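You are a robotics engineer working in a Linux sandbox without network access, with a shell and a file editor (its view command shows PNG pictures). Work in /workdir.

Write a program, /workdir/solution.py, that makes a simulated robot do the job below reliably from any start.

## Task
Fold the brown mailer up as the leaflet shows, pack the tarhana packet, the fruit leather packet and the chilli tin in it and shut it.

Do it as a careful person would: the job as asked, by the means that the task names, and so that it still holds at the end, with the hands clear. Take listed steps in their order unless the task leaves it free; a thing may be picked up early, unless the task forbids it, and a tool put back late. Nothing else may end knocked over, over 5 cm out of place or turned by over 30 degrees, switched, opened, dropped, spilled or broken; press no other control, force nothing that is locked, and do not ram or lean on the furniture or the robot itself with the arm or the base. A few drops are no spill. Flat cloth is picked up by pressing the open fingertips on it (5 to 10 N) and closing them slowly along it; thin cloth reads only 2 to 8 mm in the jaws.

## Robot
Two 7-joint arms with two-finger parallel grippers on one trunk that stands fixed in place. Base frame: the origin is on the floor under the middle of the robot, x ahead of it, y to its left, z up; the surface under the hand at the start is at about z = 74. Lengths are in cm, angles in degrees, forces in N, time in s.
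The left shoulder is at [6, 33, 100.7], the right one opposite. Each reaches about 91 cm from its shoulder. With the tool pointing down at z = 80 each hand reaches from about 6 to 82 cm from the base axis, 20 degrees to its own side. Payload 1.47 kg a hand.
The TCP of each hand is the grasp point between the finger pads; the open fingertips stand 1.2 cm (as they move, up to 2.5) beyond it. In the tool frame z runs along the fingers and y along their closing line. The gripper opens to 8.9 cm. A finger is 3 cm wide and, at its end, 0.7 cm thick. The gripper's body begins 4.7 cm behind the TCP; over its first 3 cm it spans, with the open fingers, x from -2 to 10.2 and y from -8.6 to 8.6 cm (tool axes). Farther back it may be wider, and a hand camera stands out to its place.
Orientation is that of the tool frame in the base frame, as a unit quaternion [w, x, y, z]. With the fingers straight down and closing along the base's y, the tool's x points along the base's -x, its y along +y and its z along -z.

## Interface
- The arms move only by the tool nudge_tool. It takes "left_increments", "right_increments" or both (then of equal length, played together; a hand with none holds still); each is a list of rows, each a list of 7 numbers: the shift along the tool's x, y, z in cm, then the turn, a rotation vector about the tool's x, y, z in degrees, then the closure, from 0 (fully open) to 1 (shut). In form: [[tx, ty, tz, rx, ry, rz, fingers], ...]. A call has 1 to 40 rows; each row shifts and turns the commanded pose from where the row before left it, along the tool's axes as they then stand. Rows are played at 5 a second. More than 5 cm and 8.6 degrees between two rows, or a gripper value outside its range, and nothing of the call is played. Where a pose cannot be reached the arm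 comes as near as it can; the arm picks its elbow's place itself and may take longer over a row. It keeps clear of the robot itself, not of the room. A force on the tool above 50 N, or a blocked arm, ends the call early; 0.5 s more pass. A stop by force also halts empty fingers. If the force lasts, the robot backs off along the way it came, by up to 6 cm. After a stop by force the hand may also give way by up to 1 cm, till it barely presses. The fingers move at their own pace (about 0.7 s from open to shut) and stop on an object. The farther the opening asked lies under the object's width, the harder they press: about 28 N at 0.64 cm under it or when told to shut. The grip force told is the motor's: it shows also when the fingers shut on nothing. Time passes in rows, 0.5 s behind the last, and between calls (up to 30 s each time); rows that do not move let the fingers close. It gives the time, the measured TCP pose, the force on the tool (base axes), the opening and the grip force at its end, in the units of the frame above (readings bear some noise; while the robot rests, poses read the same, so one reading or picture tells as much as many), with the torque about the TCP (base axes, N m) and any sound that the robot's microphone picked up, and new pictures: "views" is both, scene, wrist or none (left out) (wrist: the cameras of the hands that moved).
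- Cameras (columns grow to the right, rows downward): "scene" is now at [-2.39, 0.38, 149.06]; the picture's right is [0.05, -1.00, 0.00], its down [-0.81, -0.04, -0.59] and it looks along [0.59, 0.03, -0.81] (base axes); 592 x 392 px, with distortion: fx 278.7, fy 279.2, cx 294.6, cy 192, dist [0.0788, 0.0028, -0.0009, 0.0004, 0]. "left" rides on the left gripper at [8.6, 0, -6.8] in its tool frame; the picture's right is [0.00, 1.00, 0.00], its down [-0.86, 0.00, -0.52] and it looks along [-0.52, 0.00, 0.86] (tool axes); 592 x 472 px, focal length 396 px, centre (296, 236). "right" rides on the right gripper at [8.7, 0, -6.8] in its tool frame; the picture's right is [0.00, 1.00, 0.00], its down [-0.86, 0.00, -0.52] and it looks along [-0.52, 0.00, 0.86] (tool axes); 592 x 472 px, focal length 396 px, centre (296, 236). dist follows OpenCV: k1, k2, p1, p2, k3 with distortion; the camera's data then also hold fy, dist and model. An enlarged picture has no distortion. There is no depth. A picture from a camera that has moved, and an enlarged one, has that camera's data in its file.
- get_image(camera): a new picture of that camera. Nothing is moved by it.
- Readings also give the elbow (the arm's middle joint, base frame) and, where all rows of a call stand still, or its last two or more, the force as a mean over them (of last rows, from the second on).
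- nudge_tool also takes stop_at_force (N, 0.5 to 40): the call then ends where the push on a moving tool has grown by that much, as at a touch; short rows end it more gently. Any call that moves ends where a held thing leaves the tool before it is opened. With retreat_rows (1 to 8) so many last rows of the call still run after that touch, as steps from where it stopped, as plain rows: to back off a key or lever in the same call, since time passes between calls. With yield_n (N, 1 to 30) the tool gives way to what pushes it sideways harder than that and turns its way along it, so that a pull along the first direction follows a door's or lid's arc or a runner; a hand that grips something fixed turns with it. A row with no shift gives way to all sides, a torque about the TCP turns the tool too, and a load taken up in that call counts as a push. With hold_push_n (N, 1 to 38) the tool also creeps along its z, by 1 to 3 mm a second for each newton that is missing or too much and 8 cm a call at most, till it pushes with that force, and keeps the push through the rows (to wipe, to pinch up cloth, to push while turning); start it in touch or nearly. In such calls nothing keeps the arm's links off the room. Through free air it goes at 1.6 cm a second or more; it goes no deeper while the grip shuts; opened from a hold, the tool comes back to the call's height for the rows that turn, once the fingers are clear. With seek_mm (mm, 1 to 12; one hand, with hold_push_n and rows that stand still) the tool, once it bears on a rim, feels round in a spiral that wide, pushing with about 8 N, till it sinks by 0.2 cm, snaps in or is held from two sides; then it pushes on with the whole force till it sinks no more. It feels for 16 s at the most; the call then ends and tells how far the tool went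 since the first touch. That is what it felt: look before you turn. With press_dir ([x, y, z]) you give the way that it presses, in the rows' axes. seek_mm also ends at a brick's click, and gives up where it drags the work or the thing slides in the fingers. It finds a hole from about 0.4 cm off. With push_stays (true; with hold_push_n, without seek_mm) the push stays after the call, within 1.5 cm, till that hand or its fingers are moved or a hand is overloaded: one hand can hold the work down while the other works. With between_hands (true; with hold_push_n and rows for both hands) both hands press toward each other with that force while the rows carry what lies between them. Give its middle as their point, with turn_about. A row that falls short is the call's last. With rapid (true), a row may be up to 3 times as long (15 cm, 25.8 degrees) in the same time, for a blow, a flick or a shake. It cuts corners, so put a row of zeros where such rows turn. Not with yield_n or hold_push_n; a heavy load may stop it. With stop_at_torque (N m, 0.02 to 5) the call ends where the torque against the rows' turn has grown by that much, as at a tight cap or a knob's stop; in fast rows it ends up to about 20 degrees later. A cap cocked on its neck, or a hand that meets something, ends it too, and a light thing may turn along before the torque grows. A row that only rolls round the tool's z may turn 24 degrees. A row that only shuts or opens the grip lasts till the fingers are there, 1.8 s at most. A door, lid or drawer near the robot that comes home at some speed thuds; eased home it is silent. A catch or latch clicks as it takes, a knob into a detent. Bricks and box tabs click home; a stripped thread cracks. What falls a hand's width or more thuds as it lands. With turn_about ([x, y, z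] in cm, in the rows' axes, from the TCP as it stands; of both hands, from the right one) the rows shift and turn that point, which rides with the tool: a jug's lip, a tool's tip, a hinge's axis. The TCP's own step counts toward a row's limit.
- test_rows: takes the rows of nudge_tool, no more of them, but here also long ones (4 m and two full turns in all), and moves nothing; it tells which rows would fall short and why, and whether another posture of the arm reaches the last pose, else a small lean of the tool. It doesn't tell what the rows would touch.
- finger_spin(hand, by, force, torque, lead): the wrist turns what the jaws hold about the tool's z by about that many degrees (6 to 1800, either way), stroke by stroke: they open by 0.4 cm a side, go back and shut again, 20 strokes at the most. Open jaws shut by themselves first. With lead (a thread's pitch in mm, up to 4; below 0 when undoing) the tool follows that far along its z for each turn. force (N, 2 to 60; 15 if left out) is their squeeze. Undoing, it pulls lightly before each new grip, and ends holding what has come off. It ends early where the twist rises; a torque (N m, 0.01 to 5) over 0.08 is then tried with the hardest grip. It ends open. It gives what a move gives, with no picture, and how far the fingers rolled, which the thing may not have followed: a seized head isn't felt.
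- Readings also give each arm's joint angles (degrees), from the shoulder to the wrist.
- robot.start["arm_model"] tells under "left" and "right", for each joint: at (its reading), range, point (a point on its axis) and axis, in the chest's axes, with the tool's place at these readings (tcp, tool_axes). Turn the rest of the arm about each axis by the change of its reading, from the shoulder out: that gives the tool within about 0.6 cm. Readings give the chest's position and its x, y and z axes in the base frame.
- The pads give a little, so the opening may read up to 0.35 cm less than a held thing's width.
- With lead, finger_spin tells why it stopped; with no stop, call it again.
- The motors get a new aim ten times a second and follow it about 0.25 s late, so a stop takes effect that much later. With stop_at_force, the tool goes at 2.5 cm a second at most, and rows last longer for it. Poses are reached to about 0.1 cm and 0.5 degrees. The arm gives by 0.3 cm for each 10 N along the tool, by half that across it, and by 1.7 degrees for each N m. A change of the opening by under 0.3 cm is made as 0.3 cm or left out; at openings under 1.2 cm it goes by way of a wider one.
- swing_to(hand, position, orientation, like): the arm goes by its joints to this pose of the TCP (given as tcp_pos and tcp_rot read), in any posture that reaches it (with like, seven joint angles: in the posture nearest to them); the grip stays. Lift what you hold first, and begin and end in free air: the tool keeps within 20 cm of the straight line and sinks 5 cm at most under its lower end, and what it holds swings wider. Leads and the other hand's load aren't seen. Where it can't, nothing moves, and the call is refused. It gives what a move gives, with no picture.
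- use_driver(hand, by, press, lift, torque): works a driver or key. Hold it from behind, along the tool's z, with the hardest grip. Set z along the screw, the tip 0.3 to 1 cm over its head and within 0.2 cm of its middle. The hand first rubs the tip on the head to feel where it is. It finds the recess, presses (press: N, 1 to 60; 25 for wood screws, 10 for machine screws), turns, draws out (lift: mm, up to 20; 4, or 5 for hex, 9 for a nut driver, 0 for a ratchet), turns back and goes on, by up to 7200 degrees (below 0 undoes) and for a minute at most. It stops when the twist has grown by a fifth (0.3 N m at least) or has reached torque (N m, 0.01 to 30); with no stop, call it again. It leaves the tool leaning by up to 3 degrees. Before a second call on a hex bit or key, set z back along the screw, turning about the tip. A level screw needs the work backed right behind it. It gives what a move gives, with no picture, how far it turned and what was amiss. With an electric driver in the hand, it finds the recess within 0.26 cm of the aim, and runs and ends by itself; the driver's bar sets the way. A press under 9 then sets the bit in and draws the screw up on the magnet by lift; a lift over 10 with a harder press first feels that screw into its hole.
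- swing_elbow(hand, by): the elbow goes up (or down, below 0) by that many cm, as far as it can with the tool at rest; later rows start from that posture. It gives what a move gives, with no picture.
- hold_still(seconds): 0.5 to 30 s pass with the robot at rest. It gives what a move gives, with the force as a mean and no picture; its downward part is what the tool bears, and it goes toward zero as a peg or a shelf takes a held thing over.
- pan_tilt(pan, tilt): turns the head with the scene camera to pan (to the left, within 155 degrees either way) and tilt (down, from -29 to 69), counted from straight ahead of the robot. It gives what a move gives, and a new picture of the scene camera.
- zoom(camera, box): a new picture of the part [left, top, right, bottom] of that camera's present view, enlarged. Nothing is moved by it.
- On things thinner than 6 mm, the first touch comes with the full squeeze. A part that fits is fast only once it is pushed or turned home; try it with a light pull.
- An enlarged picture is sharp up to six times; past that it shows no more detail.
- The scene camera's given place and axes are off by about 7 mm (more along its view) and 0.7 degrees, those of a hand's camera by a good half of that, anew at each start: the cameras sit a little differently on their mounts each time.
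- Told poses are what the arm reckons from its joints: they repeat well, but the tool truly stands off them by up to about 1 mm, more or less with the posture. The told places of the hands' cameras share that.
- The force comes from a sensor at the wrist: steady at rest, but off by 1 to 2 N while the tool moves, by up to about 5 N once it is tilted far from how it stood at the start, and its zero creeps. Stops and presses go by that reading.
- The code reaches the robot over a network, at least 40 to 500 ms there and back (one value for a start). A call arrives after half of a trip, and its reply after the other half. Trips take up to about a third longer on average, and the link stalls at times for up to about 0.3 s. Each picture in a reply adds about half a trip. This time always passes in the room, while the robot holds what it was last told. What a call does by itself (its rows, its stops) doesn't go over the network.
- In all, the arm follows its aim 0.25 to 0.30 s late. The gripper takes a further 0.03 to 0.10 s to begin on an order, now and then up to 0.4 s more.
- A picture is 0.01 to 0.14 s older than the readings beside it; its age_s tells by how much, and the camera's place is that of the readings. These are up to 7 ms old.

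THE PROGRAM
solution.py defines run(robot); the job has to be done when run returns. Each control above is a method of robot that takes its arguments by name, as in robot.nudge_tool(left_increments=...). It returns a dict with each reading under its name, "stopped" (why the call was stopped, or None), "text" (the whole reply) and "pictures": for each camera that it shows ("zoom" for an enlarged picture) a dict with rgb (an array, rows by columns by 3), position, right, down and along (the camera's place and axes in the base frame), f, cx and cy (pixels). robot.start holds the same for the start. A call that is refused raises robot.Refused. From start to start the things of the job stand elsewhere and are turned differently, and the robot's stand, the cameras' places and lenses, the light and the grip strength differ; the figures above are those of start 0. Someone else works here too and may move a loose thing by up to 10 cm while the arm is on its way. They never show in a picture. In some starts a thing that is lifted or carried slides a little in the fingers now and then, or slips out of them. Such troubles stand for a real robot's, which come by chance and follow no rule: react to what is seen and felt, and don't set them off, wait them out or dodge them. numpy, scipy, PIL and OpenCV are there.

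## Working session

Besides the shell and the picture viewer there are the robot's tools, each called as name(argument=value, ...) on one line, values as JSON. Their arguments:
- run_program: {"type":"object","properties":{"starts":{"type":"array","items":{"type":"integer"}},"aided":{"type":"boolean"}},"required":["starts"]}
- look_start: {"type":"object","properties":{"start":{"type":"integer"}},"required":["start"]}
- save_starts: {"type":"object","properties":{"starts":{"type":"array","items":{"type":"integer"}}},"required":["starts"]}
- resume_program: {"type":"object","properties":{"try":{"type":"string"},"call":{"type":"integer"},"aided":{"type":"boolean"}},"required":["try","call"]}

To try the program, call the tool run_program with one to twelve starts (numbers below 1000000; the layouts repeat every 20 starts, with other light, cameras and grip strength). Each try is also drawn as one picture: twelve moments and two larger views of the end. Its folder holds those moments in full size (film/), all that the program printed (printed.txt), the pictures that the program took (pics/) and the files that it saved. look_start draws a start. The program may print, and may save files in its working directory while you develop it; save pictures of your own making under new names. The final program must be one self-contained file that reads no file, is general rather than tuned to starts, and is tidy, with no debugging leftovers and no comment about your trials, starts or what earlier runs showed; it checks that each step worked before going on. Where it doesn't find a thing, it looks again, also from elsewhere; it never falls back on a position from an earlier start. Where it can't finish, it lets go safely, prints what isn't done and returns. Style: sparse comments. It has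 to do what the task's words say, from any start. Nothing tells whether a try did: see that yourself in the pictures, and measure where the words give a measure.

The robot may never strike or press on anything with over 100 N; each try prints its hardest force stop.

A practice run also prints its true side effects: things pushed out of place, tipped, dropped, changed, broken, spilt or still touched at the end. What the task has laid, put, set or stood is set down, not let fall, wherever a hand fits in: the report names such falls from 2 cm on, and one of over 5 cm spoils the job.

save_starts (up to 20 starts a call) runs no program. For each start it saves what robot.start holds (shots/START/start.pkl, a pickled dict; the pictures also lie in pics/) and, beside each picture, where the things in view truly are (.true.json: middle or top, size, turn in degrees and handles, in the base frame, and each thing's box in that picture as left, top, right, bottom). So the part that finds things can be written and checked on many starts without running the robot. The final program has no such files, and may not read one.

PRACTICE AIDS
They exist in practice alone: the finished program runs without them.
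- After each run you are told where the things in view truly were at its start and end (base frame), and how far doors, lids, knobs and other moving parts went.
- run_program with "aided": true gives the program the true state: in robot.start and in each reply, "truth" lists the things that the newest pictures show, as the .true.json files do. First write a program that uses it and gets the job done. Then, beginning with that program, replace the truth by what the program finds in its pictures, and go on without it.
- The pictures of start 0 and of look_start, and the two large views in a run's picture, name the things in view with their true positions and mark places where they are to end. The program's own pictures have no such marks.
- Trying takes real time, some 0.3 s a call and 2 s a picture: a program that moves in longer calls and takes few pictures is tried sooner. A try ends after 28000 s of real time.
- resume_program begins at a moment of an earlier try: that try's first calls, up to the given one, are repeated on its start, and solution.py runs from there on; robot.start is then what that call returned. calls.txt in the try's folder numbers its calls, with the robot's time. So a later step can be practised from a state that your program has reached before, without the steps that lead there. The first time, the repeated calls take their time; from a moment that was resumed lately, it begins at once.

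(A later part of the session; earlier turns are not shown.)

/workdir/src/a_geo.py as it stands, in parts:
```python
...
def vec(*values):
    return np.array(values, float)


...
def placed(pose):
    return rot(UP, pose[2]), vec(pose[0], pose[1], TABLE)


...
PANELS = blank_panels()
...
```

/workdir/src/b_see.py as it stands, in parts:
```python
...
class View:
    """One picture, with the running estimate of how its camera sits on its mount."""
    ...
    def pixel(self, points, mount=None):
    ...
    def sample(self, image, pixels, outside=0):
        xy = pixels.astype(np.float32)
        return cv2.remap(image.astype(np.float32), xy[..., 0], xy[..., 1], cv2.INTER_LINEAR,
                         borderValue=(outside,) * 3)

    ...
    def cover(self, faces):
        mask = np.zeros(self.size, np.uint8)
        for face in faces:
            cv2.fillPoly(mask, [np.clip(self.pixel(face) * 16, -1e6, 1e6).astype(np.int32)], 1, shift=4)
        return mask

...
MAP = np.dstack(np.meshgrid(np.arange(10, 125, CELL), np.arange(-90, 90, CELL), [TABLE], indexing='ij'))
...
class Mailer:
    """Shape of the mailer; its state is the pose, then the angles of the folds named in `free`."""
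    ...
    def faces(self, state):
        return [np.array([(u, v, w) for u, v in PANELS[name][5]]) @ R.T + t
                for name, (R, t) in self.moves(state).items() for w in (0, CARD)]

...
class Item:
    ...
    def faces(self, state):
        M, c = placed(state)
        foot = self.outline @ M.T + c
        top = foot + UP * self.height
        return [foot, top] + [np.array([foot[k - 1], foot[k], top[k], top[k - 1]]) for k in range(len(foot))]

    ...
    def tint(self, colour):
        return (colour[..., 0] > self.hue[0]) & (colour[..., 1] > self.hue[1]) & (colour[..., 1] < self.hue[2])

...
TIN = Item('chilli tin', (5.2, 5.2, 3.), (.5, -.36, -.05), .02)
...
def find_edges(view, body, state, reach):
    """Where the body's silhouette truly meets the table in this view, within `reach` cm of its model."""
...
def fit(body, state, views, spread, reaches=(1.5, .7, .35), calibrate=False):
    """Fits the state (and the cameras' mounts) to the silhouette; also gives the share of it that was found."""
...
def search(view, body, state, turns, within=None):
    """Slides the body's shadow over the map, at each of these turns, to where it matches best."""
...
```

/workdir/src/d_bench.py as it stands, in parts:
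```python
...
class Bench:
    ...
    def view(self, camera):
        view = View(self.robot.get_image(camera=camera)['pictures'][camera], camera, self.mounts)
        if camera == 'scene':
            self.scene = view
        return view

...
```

```bash
cd /workdir && cat src/e_open.py src/f_fold.py
```

```text
LEANS = [(pitch, tilt) for pitch in (0, 12, 24, 36, 48) for tilt in (0, 6, -6, 12, -12)]
PUSHES = [(18.3 * s, 5.85 * t, 0, -t) for s in (-1, 1) for t in (-1, 1)]
PUSHES += [push for s in (-1, 1) for push in ((20.95 * s, 0, -s, 0), (12.85 * s, 19.2, -s, 0),
                                              (3.5 * s, 28.45, 0, -1), (6 * s, -11.62, 0, 1))]
PIVOTS = [(u, v) for u in (-6, 0, 6) for v in (-8, -3, 3, 9, 15, 21)] + [(-13, 0), (13, 0), (-18, 0), (18, 0)]


class Layout(Bench):
    """Clears the items to the sides and lays the blank square, its front wall over the table's edge."""

    def parking(self, item, slack=0.):
        """Cells of the map where the item is out of the way and within easy reach."""
        s = -np.sign(self.items[item][1])
        x, y = MAP[..., 0], MAP[..., 1]
        good = (self.room > 7 - slack) & (x > self.edge + 8 - slack) & (-s * y > 38 - slack)
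        good &= np.hypot(x - 6, y + 33 * s) < 64
        if not self.angles:
            good &= np.linalg.norm(MAP - self.at(0, 5.5, 0), axis=2) > 32 - slack
        for other, state in self.items.items():
            if other is not item:
                good &= np.hypot(x - state[0], y - state[1]) > 13 - slack
        return good

    def park(self, item):
        arms = self.arms
        for _ in range(4):
            hand = self.pick(item, .7, LEANS)
            if hand is None:
                raise Stuck('cannot reach the ' + item.name)
            state, (p, R) = self.items[item], arms.aim[hand]
            cost = np.hypot(MAP[..., 0] - self.edge - 12, abs(MAP[..., 1]) - 41)
            cost += 100 * sum(~self.parking(item, slack) for slack in (0, 2, 4))
            here, there = vec(*state[:2], TABLE), MAP[np.unravel_index(cost.argmin(), cost.shape)]
            turn = bearing(there - shoulder(hand)) - bearing(here - shoulder(hand))
            goal = there + rot(UP, turn) @ (p - here)
            lift = 4.5 * UP
            self.items[item] = vec(*there[:2], state[2] + turn)
            if not arms.play({hand: [(p + lift, None, None), (goal + lift, rot(UP, turn) @ R, None),
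                                     (goal + 2 * UP, None, None)]}):
                kept = self.set_down(hand, item, goal, 2.4)
            else:
                kept = False
            arms.move(hand, (arms.aim[hand][0] - 9 * arms.aim[hand][1][:, 2], None, None), *grip(WIDE, 1))
            if kept:
                return
            self.seek(item)
        raise Stuck('cannot move the %s aside' % item.name)

    def clear_table(self):
        for item in sorted(ITEMS, key=lambda item: -abs(self.items[item][1])):
            if not self.parking(item, 2)[cell(self.items[item])]:
                self.park(item)

    def turned(self, pivot, angle):
        centre = pivot + rot(UP, angle) @ (self.at(0, 0, 0) - pivot)
        return vec(centre[0], centre[1], wrap(self.pose[2] + angle))

    def pullable(self, pose, margin=0):
        askew = abs(wrap(pose[2] + 90))
        return askew < 8 - 2 * margin and self.edge + 7 + .3 * askew + margin < pose[0] < 65 - margin \
            and abs(pose[1]) < 14 - margin

    def plan_stroke(self):
        """The best turn of the blank about one pressing finger, while the other hand pushes an edge."""
        outline = np.vstack([rim(p[5], 2)[0] for name, p in PANELS.items() if 'top' not in name])
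        outline = np.array([self.at(*p) for p in outline])
        room = self.room.copy()
        for state in self.items.values():
            room = np.minimum(room, np.linalg.norm(MAP[..., :2] - state[:2], axis=2) - 5)
        least = min(1.5, room[cell(outline)].min() - .5)
        best = np.inf, None
        for pivot in (self.at(u, v, 0) for u, v in PIVOTS):
            for u, v, du, dv in PUSHES:
                normal = self.way(du, dv, 0)
                finger = self.at(u, v, 0) - 1.55 * normal
                arm = np.cross(finger - pivot, normal)[2]
                hand = 'right' if finger[1] < pivot[1] else 'left'
                if (abs(arm) < 11 or np.linalg.norm(finger - pivot) < 15 or pivot[0] < self.edge + 3
                        or np.linalg.norm(pivot - shoulder(OTHER[hand])) > 77):
                    continue
                for angle in np.sign(arm) * np.arange(0, 111, 2):
                    T = rot(UP, angle)
                    at, middle = (pivot + T @ (p - pivot) for p in (finger, self.at(0, 5.5, 0)))
                    if (at[0] < self.edge + 4 or np.linalg.norm(at - shoulder(hand)) > 68
                            or (pivot - at)[1] * SIDE[hand] < 6 or middle[0] < self.edge + 8
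                            or room[cell(at)] < 5 or room[cell(pivot + (outline - pivot) @ T.T)].min() < least):
                        break
                    pose = self.turned(pivot, angle)
                    rest = abs(wrap(pose[2] + 90))
                    cost = rest + 1.5 * np.hypot(middle[0] - self.edge - 18, middle[1]) - .3 * abs(arm)
                    cost += 0 if self.pullable(pose, 2) else 25 + 2 * max(0, 30 - rest) + 2 * max(0, 20 - abs(angle))
                    if abs(angle) > 3 and cost < best[0]:
                        best = cost, (hand, pivot, finger, normal, angle)
        return best[1]

    def stroke(self, hand, pivot, finger, normal, angle):
        arms, holder, s = self.arms, OTHER[hand], SIDE[hand]
        slant = unit(unit(pivot - shoulder(holder)) - .6 * s * Y)
        press = lean(30, slant, slant)
        pin = pivot - press @ vec(-1.35, 0, tip_depth(0)), press, 0.
        halfway = rot(UP, angle / 2)
        R = lean(0, X, normal * np.sign(halfway @ normal @ vec(1, -.5 * s, 0)))
        start = finger - 1.2 * normal + UP * tip_depth(0)
        self.ready(holder, (pin[0] + 5 * UP, press, 0.))
        self.ready(hand, (start + 5 * UP, R, 0.))
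        arms.touch(hand, (start, R, 0.))
        self.hold(holder, (pin[0] + CARD * UP, press, 0.), .3)
        end = finger + UP * (tip_depth(0) + .02)
        arms.move(hand, *[(pivot + rot(UP, a) @ (end - pivot), rot(UP, a) @ R, 0.)
                          for a in np.linspace(0, angle, int(abs(angle) / 4) + 2)], step=1.2)
        arms.shift(hand, .5 * UP - rot(UP, angle) @ normal)
        arms.play({h: [(arms.aim[h][0] + 8 * UP, None, None)] for h in SIDE})
        self.pose = self.turned(pivot, angle)
        self.retire(hand, holder)

    def pull(self):
        """Draws the blank to the table's edge by the back edges of its two side flaps."""
        arms, R = self.arms, lean(0, Y, Y)
        for hand, s in SIDE.items():
            self.ready(hand, self.tip((18.3 * s, 8.8, 5), R))
        for hand, s in SIDE.items():
            arms.touch(hand, self.tip((18.3 * s, 8.8, 0), R))
        start, goal, ways = self.pose, vec(self.edge + 7.3, self.pose[1], -90), {hand: [] for hand in SIDE}
        for f in np.linspace(0, 1, 12):
            self.pose = start + f * (goal - start)
            for hand, s in SIDE.items():
                ways[hand].append(self.tip((18.3 * s, 7.35, .02), R))
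        arms.play(ways, step=.8)
        arms.play({hand: [self.tip((18.3 * s, 8, w), R) for w in (.5, 10)] for hand, s in SIDE.items()})
        self.retire(*SIDE)

    def square_up(self):
        for _ in range(10):
            self.locate()
            x, y, yaw = self.pose - (self.edge, 0, -90)
            if 5.5 < x < 8.5 and abs(wrap(yaw)) < 3 and abs(y) < 15:
                return
            if self.pullable(self.pose):
                self.pull()
                continue
            stroke = self.plan_stroke()
            if stroke is None:
                break
            self.stroke(*stroke)
        raise Stuck('cannot lay the blank square at the edge of the table')


class Folder(Layout):
    """Folds the walls. A crease springs back by about two fifths, so each is bent well past square."""

    def pinch_front(self, hand, angle=None):
        """Takes the front wall from above as a handle and sets it to `angle`; gives the grip's place and axes."""
        s = SIDE[hand]

        def place(angle):
            hinge, out, along, _ = panel('front', {'front': angle})
            return hinge + 3 * out + 4.2 * s * along, orient(-out - .33 * s * along, s * X), out

        p, R, out = place(self.angles['front'])
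        self.ready(hand, self.tip(p + 6 * out, R, 3.5))
        self.arms.move(hand, self.tip(p + out, R, 3.5), step=2)
        self.arms.move(hand, self.tip(p, R), *wait(4))
        if self.arms.opening(hand) < .15:
            raise Stuck('missed the front wall')
        if angle:
            p, R, _ = place(angle)
            self.arms.move(hand, self.tip(p, R))
            self.angles['front'] = angle
        return p, R

    def unpinch(self, hand, p, R):
        self.arms.move(hand, self.tip(p + .6 * UP, R, 3), *wait(3), self.tip(p + vec(0, -.5, 7), R, 3))

    def raise_front(self):
        """Ramps the overhanging front wall up on the side of a finger."""
        hand = 'left' if self.pose[1] > 0 else 'right'
        holder, s, arms = OTHER[hand], SIDE[hand], self.arms
        press, R = lean(40, s * X, -s * X), lean(35, Y, Y)

        def under(angle):
            return bear('front', {'front': angle}, R, 4.2, 3.5 * s, key=(1.55, 0, 0))

        start = under(0) - .9 * R[:, 0]
        self.ready(holder, self.tip((-8 * s, 6, 14), press, WIDE))
        self.ready(hand, self.tip(start - 10 * R[:, 2], R))
        self.hold(holder, self.tip((0, 6.5, 1.1), press, WIDE), 1.1)
        arms.move(hand, self.tip(start, R), step=1)
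        arms.move(hand, *[self.tip(under(a), R) for a in range(-5, 146, 5)], step=.6)
        arms.rest(8)
        arms.move(hand, *[self.tip(under(a), R) for a in range(140, 59, -10)], self.tip((6 * s, -12, 10), R), step=2)
        arms.move(holder, self.tip((-2 * s, 6.5, 4), press, WIDE))
        self.retire(hand, holder)
        self.angles['front'] = 80
        self.locate('front')

    def raise_back(self):
        """Lifts the blank by its front wall to get a finger under a wing, and swings the lid up by it."""
        arms, gap = self.arms, 5.
        low, flat, press = lean(48, -X, Y), lean(75, -X, Y), lean(35, X, -X)
        finger = np.sign(low[0, 1])
        key = vec(0, finger * gap / 2, 0)

        def under(angle):
            R = rot(X, .75 * (angle - 12)) @ flat
            return self.tip(bear('right wing', {'back': angle}, R, 2.1, .9, gap, key, finger=finger), R, gap)

        p, R = self.pinch_front('left')
        self.pose = vec(max(44, self.edge + 7.5), 0, -90)
        arms.move('left', self.tip(p + .3 * UP, R), step=1.5, turn=2)
        self.ready('right', self.tip((22, 18.5, 6), low, gap, key))
        arms.move('left', self.tip(p + 8.5 * UP, R), step=2)
        arms.move('right', self.tip((16, 18.5, .6), low, gap, key), self.tip((11, 18.5, .6), low, gap, key),
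                  self.tip((10.3, 18.3, 3), flat, gap, key), step=1.5)
        arms.move('left', self.tip(p, R), step=2)
        self.unpinch('left', p, R)
        arms.move('left', self.tip((-2, -.5, 9), press), self.tip((-2, -.5, 3), press))
        arms.move('left', self.tip((-2, -.5, .1), press), step=.4)
        arms.move('right', *map(under, range(20, 101, 5)), *wait(4), *map(under, range(95, 54, -5)), step=1.2)
        arms.move('left', self.tip((-4, -.5, 8), press), self.tip((-13.5, -1.5, 8), press))
        self.hold('left', self.tip((-13.5, -1.5, 1.1), press), 1.1)
        arms.move('right', *map(under, range(55, 136, 5)), *wait(10), *map(under, range(130, 64, -5)), step=1.2)
        arms.shift('right', self.way(7, 0, 0))
        arms.move('left', self.tip((-14, -1.5, 4), press))
        self.retire(*SIDE)
        self.angles['back'] = 76
        self.locate('front', 'back', 'lid')

    def overbend_back(self, top):
        """Tips the lid forward from behind, then bears on the back wall itself."""
        arms, press, key = self.arms, lean(35, X, -X), vec(-1.4, 0, 0)

        def behind(angle, out, along=-2.5, clear=0):
            R = lean(np.interp(angle, [70, 110], [20, 0]), Y, Y)
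            hinge, e, _, normal = panel('back', {'back': angle})
            points = (finger_points(0) - key) @ R.T
            depth = (points[out + points @ e < 22.2] @ normal).max() + CARD / 2 + clear
            return self.tip(hinge + out * e + along * X - depth * normal, R, 0, key)

        first = self.angles['back'] - 6
        p, R, _ = behind(first, 20.3, 2, 1)
        self.ready('right', (p + self.way(16, 0, 1), R, 0))
        self.ready('left', self.tip((-15, -1.5, 8), press))
        self.hold('left', self.tip((-13.5, -1.5, 1.1), press), 1.1)
        arms.move('right', (p, R, 0), *[behind(a, 20.3, 2) for a in np.linspace(first, 125, 11)],
                  behind(125, 12), behind(128, 4.6), *[behind(a, 4.6) for a in (132, 136, 140)], step=1.8)
        arms.move('right', *[behind(a, 4.6) for a in np.linspace(140, top, 12)], step=.3)
        arms.rest(6)
        arms.move('right', *[behind(a, 4.6) for a in np.linspace(top, 128, 9)], behind(125, 12),
                  *[behind(a, 20.3, 2) for a in range(125, 74, -5)], step=2)
        arms.shift('right', 6 * UP)
        arms.move('left', self.tip((-14, -1.5, 4), press))
        self.retire(*SIDE)
        self.angles.update({'back': .585 * top, 'left back ear': -35, 'right back ear': -35})
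        self.locate('front', 'back', 'lid')

    def fold_ears(self, hand, top=152):
        arms, s, holder = self.arms, SIDE[hand], OTHER[hand]
        held = self.pinch_front(holder, 89)
        R = lean(55, -s * X, Y)
        for ear, f in ((hand + ' front ear', 1), (hand + ' back ear', -1)):
            def outside(angle, clear=0.):
                out = np.interp(angle, [60, 100, 125, 150], [4.3, 3.2, 3.2, 4])
                key = (1.3 * f * np.clip((90 - angle) / 20, -1, 1), 0, 0)
                return bear(ear, {**self.angles, ear: angle}, R, out, .8 * f, key=key, clear=clear)

            first = self.angles.get(ear, 0) - 5
            start = outside(first, 1.)
            if f == 1:
                self.ready(hand, self.tip(start + vec(7 * s, 0, 5), R))
            arms.move(hand, self.tip(start + vec(5 * s, 0, 2), R), self.tip(start, R), step=2.5)
            arms.move(hand, *[self.tip(outside(a), R) for a in (*np.arange(first, top, 10), top)], *wait(2), step=1)
            arms.rest(4)
            arms.move(hand, *[self.tip(outside(a), R) for a in np.arange(top, 69, -10)], step=1.5)
            arms.shift(hand, self.way(7 * s, 0, 2))
            self.angles[ear] = 88
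        self.unpinch(holder, *held)
        self.retire(hand, holder)

    def side_angles(self, hand, outer, top, inner):
        return {hand + ' outer': outer, hand + ' top': top, hand + ' inner': inner}

    def crease_side(self, hand, p, held):
        """Lifts the box a little to get a finger under the side flap, stands that up and starts its roll."""
        arms, s, gap, along = self.arms, SIDE[hand], 4.5, -2.3
        R = lean(45, -s * X, -Y)
        finger = np.sign(s * R[0, 1])
        key = vec(0, finger * gap / 2, 0)

        def under(*angles):
            return self.tip(bear(hand + ' inner', self.side_angles(hand, *angles), R, 3.8, along, gap, key,
                                 finger=finger), R, gap)

        self.ready(hand, self.tip((25 * s, along, 8), R, gap, key))
        arms.move(OTHER[hand], self.tip(p + 3.5 * UP, held), step=2)
        arms.move(hand, *[self.tip((u * s, along, .5), R, gap, key) for u in (24, 19.3)], step=1.5)
        arms.move(OTHER[hand], self.tip(p, held), step=1.5)
        arms.move(hand, *[under(a, 0, 0) for a in range(15, 91, 5)], *wait(4),
                  *[under(90, .6 * a, .4 * a) for a in range(10, 111, 10)], *wait(5), step=1)
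        arms.move(hand, *[under(90, .6 * a, .4 * a) for a in range(100, 49, -10)],
                  *[under(a, 30, 15) for a in range(85, 39, -5)], step=1.5)
        arms.shift(hand, self.way(4 * s, 0, 4))
        self.angles.update(self.side_angles(hand, 52, 35, 25))

    def roll_in(self, hand):
        """Straddles the wall, squeezes its inner half down against it and presses till the tabs click."""
        arms, s, along, inner = self.arms, SIDE[hand], -.8, hand + ' inner'

        def axes(slant):
            return rot(UP, -.8 * s * slant) @ lean(slant, -s * X, -Y)

        finger = -np.sign(s * axes(12)[0, 1])

        def over(*angles):
            R = axes(12)
            return bear(inner, self.side_angles(hand, *angles), R, 3.9, along, 6.2, (0, finger * 3.1, 0), finger=finger)

        def astride(total):
            top = min(total - 10, 98)
            hinge, out, side, normal = panel(inner, self.side_angles(hand, 90, top, total - top))
            p = hinge + np.interp(total, [105, 150], [3.9, 4.9]) * out - CARD / 2 * normal + along * side
            slant = np.interp(total, [100, 140], [12, 0])
            gap = (9.47 + np.interp(total, [95, 120], [1, .1]) - s * p[0]) / np.cos(np.radians(slant))
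            return self.tip(p, axes(slant), gap, (0, finger * gap / 2, 0))

        now = vec(*(self.angles[name] for name in self.side_angles(hand, 0, 0, 0)))
        start, R = over(*(now - (12, 0, 0))), axes(12)
        self.ready(hand, self.tip(start + vec(s, 0, 7), R, 6.2))
        arms.move(hand, self.tip(start, R, 6.2), step=2)
        path = [*np.linspace(now - (5, 0, 0), (89, *now[1:]), 8), *np.linspace((89, *now[1:]), (89, 50, 45), 6)]
        arms.move(hand, *[self.tip(over(*a), R, 6.2) for a in path], *wait(2), step=1)
        arms.move(hand, *map(astride, (100, 110, 120, 130, 140, 150, 157)), *wait(2), step=.4)
        R, clicks = axes(0), arms.clicks
        arms.move(hand, *[self.tip((s * (9.47 - max(gap, 1) / 2), along, 1), R, gap)
                          for gap in (2.2, 2.2, 1.7, 1.7, 1.3, 1.3, .95, .95, .6)], *wait(3), step=.4)
        arms.move(hand, self.tip((8.98 * s, along, 1.5), R, 3), *wait(3), self.tip((8.98 * s, -1.5, 8), R, 3),
                  self.tip((8.98 * s, -1.5, 8), R), *wait(2), self.tip((8.98 * s, -1.5, 6.4), R))
        arms.move(hand, self.tip((8.98 * s, -1.5, 4.5), R), step=.2, stop_at_force=18)
        arms.move(hand, self.tip((8.98 * s, -1.5, 9), R))
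        self.angles.update(self.side_angles(hand, 90, 90, 90))
        return arms.clicks - clicks

    def fold_side(self, hand):
        self.locate('front')
        held = self.pinch_front(OTHER[hand], 89)
        self.crease_side(hand, *held)
        clicks = self.roll_in(hand)
        self.unpinch(OTHER[hand], *held)
        self.retire(*SIDE)
        if not clicks:
            raise Stuck('the tabs of the %s wall did not click in' % hand)

    def ears(self):
        for hand in SIDE:
            self.locate('front', 'back')
            self.fold_ears(hand)

    def sides(self):
        for hand in ('right', 'left'):
            self.fold_side(hand)
```

```bash
cd /workdir && cat src/g_shut.py; ls runs | tail -5; cat runs/044_start11/log.txt | cut -c1-220 | tail -70; cat runs/044_start12/log.txt | cut -c1-220
```

```text
# item, fingertips' height, where it is set down (u, v), where it is pushed to (u)
PACKING = ((LEATHER, .6, (-2, .3), -5.45), (TIN, 1.3, (2, -2.7), 4.8), (TARHANA, 2., (-.65, .8), None))


class Packer(Folder):
    def hold_wall(self, hand, v, depth):
        s = SIDE[hand]
        self.hold(hand, self.tip((8.95 * s, v, 6.2), lean(70, -s * X, -Y)), depth)

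    def ready_wall(self, hand, v):
        s = SIDE[hand]
        self.ready(hand, self.tip((11 * s, v, 9), lean(70, -s * X, -Y)))

    def pack(self, item, tips, spot, goal):
        arms, R, (u, v) = self.arms, lean(0, Y, -Y), spot
        self.locate()
        hand = self.pick(item, tips)
        if hand is None:
            self.park(item)
            return self.pack(item, tips, spot, goal)
        s, gap = SIDE[hand], arms.gap[hand]
        arms.shift(hand, 3 * UP)
        arms.travel(hand, *self.tip((20 * s, v, tips + 4), R, gap))
        arms.move(hand, *[self.tip((a, v, tips + w), R, gap) for a, w in ((17 * s, 7.2), (u, 7.2), (u, 1.5))])
        self.set_down(hand, item, self.tip((u, v, tips + CARD), R, gap)[0], .4)
        arms.move(hand, self.tip((u, v, 8), R, item.width + .4), step=1.5)
        if goal:
            d, w = np.sign(goal), item.height - .4
            behind = u - d * (item.width / 2 + 1.4)
            self.ready_wall(OTHER[hand], -1)
            arms.move(hand, self.tip((behind, v, 6), R), *wait(3), self.tip((behind, v, w), R))
            self.hold_wall(OTHER[hand], -1, .5)
            end = goal - d * (item.width / 2 + .8)
            arms.move(hand, self.tip((end, v, w), R), step=.6)
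            arms.shift(OTHER[hand], 3 * UP)
            arms.move(hand, self.tip((end - .5 * d, v, w), R), self.tip((end - .5 * d, v, 8), R))
        arms.move(hand, self.tip((u, -1, 11), R), self.tip((20 * s, -2, 16), R), step=4)
        self.retire(*SIDE)
        del self.items[item]

    def pack_all(self):
        for entry in PACKING:
            self.pack(*entry)

    def fold_wing(self, hand, top=157):
        """Bends a wing of the standing lid in, while the other hand pinches the lid's top."""
        arms, s, holder, wing = self.arms, SIDE[hand], OTHER[hand], hand + ' wing'
        self.locate('lid')
        hinge, out, along, _ = panel('flap', self.angles)
        p = hinge - out - 2.5 * s * along
        held = rot(X, bearing(out[[2, 1]]) * -1) @ lean(25, s * X, s * X)
        self.ready(holder, self.tip(p - 10 * held[:, 2], held, 4))
        arms.move(holder, self.tip(p - .6 * held[:, 2], held, 4), step=2)
        arms.move(holder, self.tip(p, held), *wait(4))
        R = lean(60, -s * X, Y)

        def outside(angle, clear=0.):
            key = (-1.3 * np.clip((90 - angle) / 20, -1, 1), 0, 0)
            return bear(wing, {**self.angles, wing: angle}, R, 3.7, .5, key=key, clear=clear)

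        start = outside(0, 1.)
        self.ready(hand, self.tip(start + vec(7 * s, 0, 3), R))
        arms.move(hand, self.tip(start + vec(4 * s, 0, 1), R), self.tip(start, R), step=2.5)
        arms.move(hand, *[self.tip(outside(a), R) for a in (*np.arange(0, top, 10), top)], *wait(2), step=1)
        arms.rest(4)
        arms.move(hand, *[self.tip(outside(a), R) for a in np.arange(top, 69, -10)], step=1.5)
        arms.shift(hand, self.way(8 * s, 0, 2))
        arms.move(holder, self.tip(p - .4 * held[:, 2], held, 3), *wait(3), self.tip(p - 10 * held[:, 2], held, 3))
        self.retire(*SIDE)
        self.angles[wing] = 91

    def wings(self):
        for hand in ('right', 'left'):
            self.fold_wing(hand)

    def crease_flap(self):
        """Turns the flap down in a pinch. It is left springy, for its spring keeps the lid shut."""
        arms = self.arms
        self.locate('lid')

        def pinch(lid, flap, out=1.6, gap=0.):
            hinge, e, along, _ = panel('flap', {**self.angles, 'lid': lid, 'flap': flap})
            return self.tip(hinge + out * e + along, orient(-e, -along), gap)

        lid = self.angles['lid']
        self.ready('right', pinch(lid, 0, 9, 4))
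        self.ready_wall('left', 3)
        self.hold_wall('left', 3, .7)
        arms.move('right', pinch(lid, 0, 2.1, 4), step=2)
        arms.move('right', pinch(lid, 0), *wait(4))
        arms.move('right', *[pinch(lid + (-44 - lid) * f, 110 * f) for f in np.linspace(0, 1, 23)], step=1.5)
        arms.rest(3.5)
        arms.move('right', *[pinch(k - 44, 110 - .68 * k) for k in range(4, 66, 5)], *wait(5), pinch(14, 66),
                  pinch(10, 66, 2.2, 4), *wait(3), pinch(10, 66, 7, 4))
        self.angles.update(lid=3, flap=61)

    def close_lid(self):
        """Straddles lid and flap, squeezes the flap in behind the front wall and presses the lid home."""
        arms = self.arms

        def axes(pitch):
            R = rot(X, pitch) @ lean(0, Y, -X)
            return R, R[:, 1] * np.sign(R[1, 1])

        def on_lid(lid, out, gap, pitch=0):
            (hinge, e, _, normal), (R, back) = panel('lid', {**self.angles, 'lid': lid}), axes(pitch)
            return self.tip(hinge + out * e - CARD / 2 * normal - back * gap / 2 + X, R, gap)

        def astride(lid, flap, pitch):
            angles = {**self.angles, 'lid': lid, 'flap': flap}
            (hinge, _, _, normal), (R, back) = panel('lid', angles), axes(pitch)
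            fold, e, _, inside = panel('flap', angles)
            p = fold + 3.8 * e - CARD / 2 * inside
            gap = ((p - hinge) @ normal + CARD / 2) / -(back @ normal)
            return self.tip(p + back * gap / 2 + X, R, gap)

        p, R, gap = on_lid(0, 9, 8.8)
        arms.move('right', *[(p + self.way(0, v, w), R, gap) for v, w in ((-4, 11), (1, 9), (1, 0))])
        arms.move('right', *[on_lid(a, 9 + .026 * a, 8.8) for a in range(0, 51, 5)], *wait(2), step=1)
        arms.move('right', *[astride(*a) for a in (
            (50, 45, -5), (50, 55, -3), (50, 65, 2), (51, 75, 8), (52, 85, 13), (53, 95, 17), (54, 104, 20),
            (56, 108, 20), (60, 108, 20), (64, 107, 20), (67, 107, 20), (70, 105, 20), (73, 104, 20))], *wait(2), step=.5)
        arms.shift('left', self.way(-4, 0, 3))
        arms.move('right', on_lid(73, 8.5, 8, 5), *[on_lid(a, 9, 8) for a in (76, 80, 84, 88)], step=.7)
        arms.move('right', on_lid(96, 9, 8), step=.2, stop_at_force=12)
        arms.shift('right', 10 * UP)
        self.retire(*SIDE)
        self.angles.update(lid=90, flap=90)
        self.locate('lid')

    def back(self):
        self.overbend_back(162)


STAGES = ['survey', 'clear_table', 'square_up', 'raise_front', 'raise_back', 'back', 'ears', 'sides', 'pack_all', 'wings',
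          'crease_flap', 'close_lid']
041_start17
042_start17
043_start17
044_start11
044_start12
[5 8s] locate pose [67.7  9.2 65. ] err [ 1.  -0.6 -0. ]
[20 39s] calibrate [] True
[22 39s] seek ['fruit leather packet'] None
[23 39s] seek ['chilli tin'] None
[24 39s] seek ['tarhana packet'] None
[24 39s] == survey pose [66.8  9.7 64.6] err [ 0.1 -0.1 -0.4]
[26 48s]     park/pick l e [-0.1  0.1 -0. ] F [ 0.  -0.2  0. ] o 8.89 0.0 [-20  56   3  61  39  55 -87] 
[28 50s]     park/pick l e [-0. -0. -0.] F [ 0.1  0.  -0.2] o 6.4 0.0 [-18  62   4  56  38  53 -88] 
[29 53s]     park/pick l e [ 0.  0. -0.] F [-0.1  0.3 -0.3] o 6.4 0.0 [-16  70   4  48  37  52 -86] 
[30 55s]     park/pick l e [0. 0. 0.] F [ 0.3  0.1 -0.1] o 4.02 4.4 [-16  70   4  48  37  52 -86] 
[30 55s] pick fruit leather packet left [ 83.5  41.  130.2] ([83.5, 41.2, 75.0], 130.0)
[31 58s]     clear_table/park l e [-0.   0.   0.1] F [-0.3 -0.3 -1.3] o 4.02 4.3 [ -33   20    7  127   64   34 -121] 
[32 61s]     clear_table/park/set_down l e [0.  0.1 0.4] F [ 0.1  0.1 -0.4] o 3.98 4.6 [ -33   24    8  126   66   32 -124] 
[33 62s]     clear_table/park/set_down l e [0. 0. 0.] F [-0.1  0.1 -0.2] o 6.36 0.0 [ -33   24    8  126   66   32 -124] 
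[34 64s]     clear_table/park l e [-0. -0. -0.] F [ 0.1  0.1 -0.3] o 8.85 0.1 [ -36   10    2  131   56   42 -117] 
[35 66s]     pick/rise l e [-0.1 -0.   0. ] F [-0.2  0.  -0.3] o 8.85 0.0 [ -36   -2    0  127   44   54 -102] 
[37 71s]     park/pick l e [-0.   0.1 -0.1] F [-0.1 -0.1  0.2] o 8.85 0.0 [-6 28  2 98 -1 55 27] 
[39 71s] seek ['tarhana packet'] None
[40 73s]     park/pick l e [-0.  0.  0.] F [-0.4  0.   0.1] o 8.85 0.0 [ -6  25   2 102  -1  53  26] 
[42 74s]     park/pick l e [-0.   0.1  0.1] F [-0.3  0.   0.7] o 7.57 0.3 [ -6  30   2 103  -1  47  26] 
[43 77s]     park/pick l e [-0.1  0.1 -0.1] F [-0.1 -0.2  0. ] o 7.57 0.0 [ -6  34   1 104  -1  42  26] 
[44 79s]     park/pick l e [-0.1  0.1 -0. ] F [-0.2 -0.3  0.2] o 5.15 4.9 [ -6  34   2 104  -1  42  26] 
[44 79s] pick tarhana packet left [63.  37.6 29.5] ([62.8, 37.7, 75.4], -150.0)
[45 81s]     clear_table/park l e [-0.   0.1 -0. ] F [-0.5 -0.1 -1.2] o 5.15 4.9 [-9 44  0 84  0 53 25] 
[46 83s]     clear_table/park/set_down l e [-0.   0.1  0.4] F [-0.4 -0.1 -0.5] o 5.15 4.6 [-9 45  0 84  0 50 25] 
[47 85s]     clear_table/park/set_down l e [ 0.  0. -0.] F [-0.4 -0.2 -0.1] o 7.57 0.1 [-9 45  0 84  0 50 25] 
[48 87s]     clear_table/park l e [-0. -0.  0.] F [-0.4 -0.1  0. ] o 8.85 0.1 [-9 38 -1 81  1 61 25] 
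[50 90s]     park/pick r e [-0.1  0.1  0. ] F [ 0.3  0.1 -0.3] o 8.89 0.0 [12 42  1 77  0 48  0] 
[52 90s] seek ['chilli tin'] None
[53 92s]     park/pick r e [-0.1  0.   0.1] F [ 0.   0.1 -0.2] o 8.89 0.1 [12 42  1 77  0 48  0] 
[55 92s] seek ['chilli tin'] None
[56 94s]     park/pick r e [-0.1  0.   0.1] F [ 0.   0.1 -0.1] o 8.89 0.1 [12 42  1 77  0 48  0] 
[58 94s] seek ['chilli tin'] None
[59 96s]     park/pick r e [-0.1 -0.   0.1] F [ 0.1  0.  -0.1] o 8.89 0.1 [12 42  1 77  0 48  0] 
[61 96s] seek ['chilli tin'] None
[62 98s]     park/pick r e [-0.1 -0.   0.1] F [ 0.   0.1 -0.2] o 8.89 0.0 [12 42  1 77  0 48  0] 
[64 98s] seek ['chilli tin'] None
[65 100s]     park/pick r e [-0.1 -0.   0.1] F [ 0.  -0.1 -0.2] o 8.89 0.0 [12 42  1 77  0 48  0] 
[67 100s] seek ['chilli tin'] None
[68 102s]     park/pick r e [-0.1 -0.   0.1] F [ 0.   0.1 -0.1] o 8.89 0.0 [12 42  1 77  0 48  0] 
[70 102s] seek ['chilli tin'] None
[71 104s]     park/pick r e [-0.1 -0.   0.1] F [ 0.   0.1 -0.1] o 8.89 0.1 [12 42  1 77  0 48  0] 
[73 104s] seek ['chilli tin'] None
[73 104s] FAILED clear_table Stuck('cannot get hold of the chilli tin') clear_table:814/park:789/w:1314/pick:750 pose [66.8  9.7 64.6] err [ 0.1 -0.1 -0.4]
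[35 42s] FAILED survey Stuck('cannot find the mailer') survey:682/w:1314/locate:644 pose None 
```

```bash
cd /workdir && cat > dev/off.py <<'E'
import glob,pickle,sys,numpy as np,cv2
exec(''.join(open(f).read() for f in sorted(glob.glob('/workdir/src/[a-g]_*.py'))))
np.set_printoptions(precision=2,suppress=True,linewidth=200)
def pics(run): return pickle.load(open(glob.glob('/workdir/runs/'+run+'*')[0]+'/pics.pkl','rb'))
def mkview(p,mounts=None): return View(p['pic'],'scene' if p['cam']=='zoom' else p['cam'],mounts or {k:v.copy() for k,v in p['mounts'].items()})
def tru(p,name):
    for t in p['truth'] or []:
        if t['name']==name: return t
def draw(view,body,state,reach=.6,k=2):
    im=cv2.resize(view.data['rgb'],None,fx=k,fy=k,interpolation=cv2.INTER_CUBIC)[...,::-1].copy()
    for f in body.faces(state): cv2.polylines(im,[((view.pixel(f)+.5)*k*16-8).astype(np.int32)],True,(255,0,0),1,cv2.LINE_AA,4)
    for q in find_edges(view,body,state,reach)[1]: cv2.circle(im,tuple(int(c) for c in (q+.5)*k),2,(0,255,0),-1)
    return im
def sheet(ims,cols=2,path='/workdir/v/a.png',scale=1):
    h=max(i.shape[0] for i in ims);w=max(i.shape[1] for i in ims);rows=-(-len(ims)//cols)
    o=np.zeros((h*rows,w*cols,3),np.uint8)
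    for k,i in enumerate(ims): o[k//cols*h:k//cols*h+i.shape[0],k%cols*w:k%cols*w+i.shape[1]]=i
    cv2.imwrite(path,cv2.resize(o,None,fx=scale,fy=scale,interpolation=cv2.INTER_AREA))
E
cat > /tmp/a.py <<'E'
exec(open('/workdir/dev/off.py').read())
P=pics('044_start11')
p=[p for p in P if p['n']==51][0]
v=mkview(p); t=tru(p,'chilli tin'); print(t)
st=vec(*t['centre'][:2],0)
near=np.linalg.norm(MAP[...,:2]-st[:2],axis=2)<18
s=search(v,TIN,st,[0],near); print(s)
s2,sh=fit(TIN,s,[v],[2,2,15],(1.2,.6,.4)); print(s2,sh)
ins=v.cover(TIN.faces(s2))>0; print(TIN.tint(v.colour[ins]).mean(), v.table[ins].mean())
ims=[draw(v,TIN,s2,k=1)]
P=pics('044_start12')
print([(p['n'],p['cam']) for p in P])
p=P[1]; v=mkview(p); 
v1=mkview([p for p in P if p['cam']=='scene'][1])
t=tru(P[0],'brown mailer'); print(t['centre'],t['yaw'])
b=Mailer(); s=search(v1,b,vec(55,0,0),range(-180,180,5)); s=search(v1,b,s,range(-4,5,2)); print(s)
z=mkview([p for p in P if p['cam']=='zoom'][0])
s2,sh=fit(b,s,[z],[2,2,5],(2.5,1.2,.6,.35)); print(s2,sh)
ims+=[draw(v1,b,s,k=1),draw(z,b,s2,.35,k=1),(np.dstack([z.table,z.brown,z.brown])*255).astype(np.uint8)]
sheet(ims)
E
python3 /tmp/a.py
```

```text
{'name': 'chilli tin', 'centre': [77.0, -17.3, 75.5], 'size': [5.2, 5.2, 3.0], 'yaw': 127.0, 'tilt': 0, 'foot_top_z': [74.0, 77.0]}
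[ 77.  -17.5   0. ]
[ 76.99 -17.43  -2.64] 1.0
0.0019183337900794738 0.03663104046770805
[(3, 'scene'), (4, 'scene'), (5, 'zoom'), (8, 'scene'), (9, 'scene'), (10, 'zoom'), (11, 'scene'), (12, 'scene'), (13, 'zoom'), (14, 'scene'), (15, 'scene'), (16, 'zoom'), (17, 'scene'), (18, 'scene'), (19, 'zoom'), (21, 'left'), (22, 'zoom'), (24, 'left'), (25, 'zoom'), (29, 'right'), (30, 'zoom'), (32, 'right'), (33, 'zoom')]
[56.4, -12.8, 74.1] -153.0
[  56.   -12.5 -153. ]
[  56.1   -12.7  -153.91] 0.47750865051903113
```

View /workdir/v/a.png

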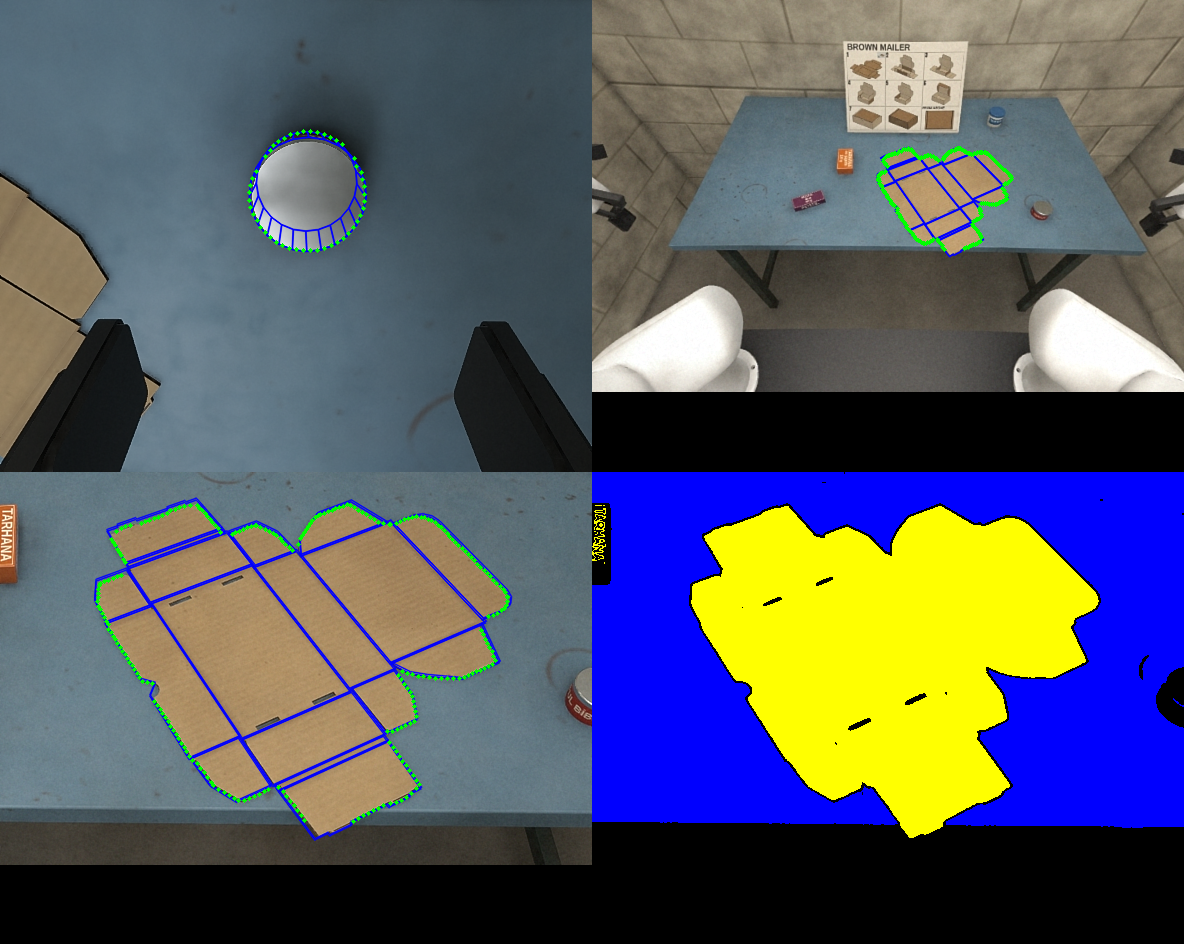

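```bash
cd /workdir && cat > /tmp/a.py <<'E'
exec(open('/workdir/dev/off.py').read())
P=pics('044_start11')
print([(p['n'],p['cam']) for p in P][:12])
last=[p for p in P if p['n']==21][0]
mounts=last['mounts']; pose=last['pose']; print(mounts,pose)
S=18
U,V=np.meshgrid(np.arange(-23,23,1/S),np.arange(30,-13,-1/S))
M,c=placed(pose); W=np.dstack([U,V,U*0+.3])@M.T+c
ims=[]
for p in P:
    if p['cam'] in('left','right') and p['n']<21:
        v=mkview(p,mounts)
        im=v.sample(v.data['rgb'],v.pixel(W)).astype(np.uint8)[...,::-1].copy()
        for n,q in PANELS.items():
            o=np.array(q[5]); cv2.polylines(im,[(np.c_[(o[:,0]+23)*S,(30-o[:,1])*S]*16).astype(np.int32)],True,(255,255,0),1,cv2.LINE_AA,4)
        ims.append(im)
sheet(ims)
E
python3 /tmp/a.py
```

```text
[(3, 'scene'), (4, 'scene'), (5, 'zoom'), (6, 'zoom'), (9, 'left'), (12, 'left'), (16, 'right'), (19, 'right'), (21, 'scene'), (22, 'scene'), (23, 'scene'), (24, 'scene')]
{'scene': array([-0.22,  0.37,  0.23, -0.22, -0.2 ,  0.5 ]), 'left': array([-0.16, -0.28, -0.32,  0.16, -0.21, -0.06]), 'right': array([-0.16, -0.11,  0.19, -0.16, -0.08, -0.41])} [66.78  9.66 64.55]
```

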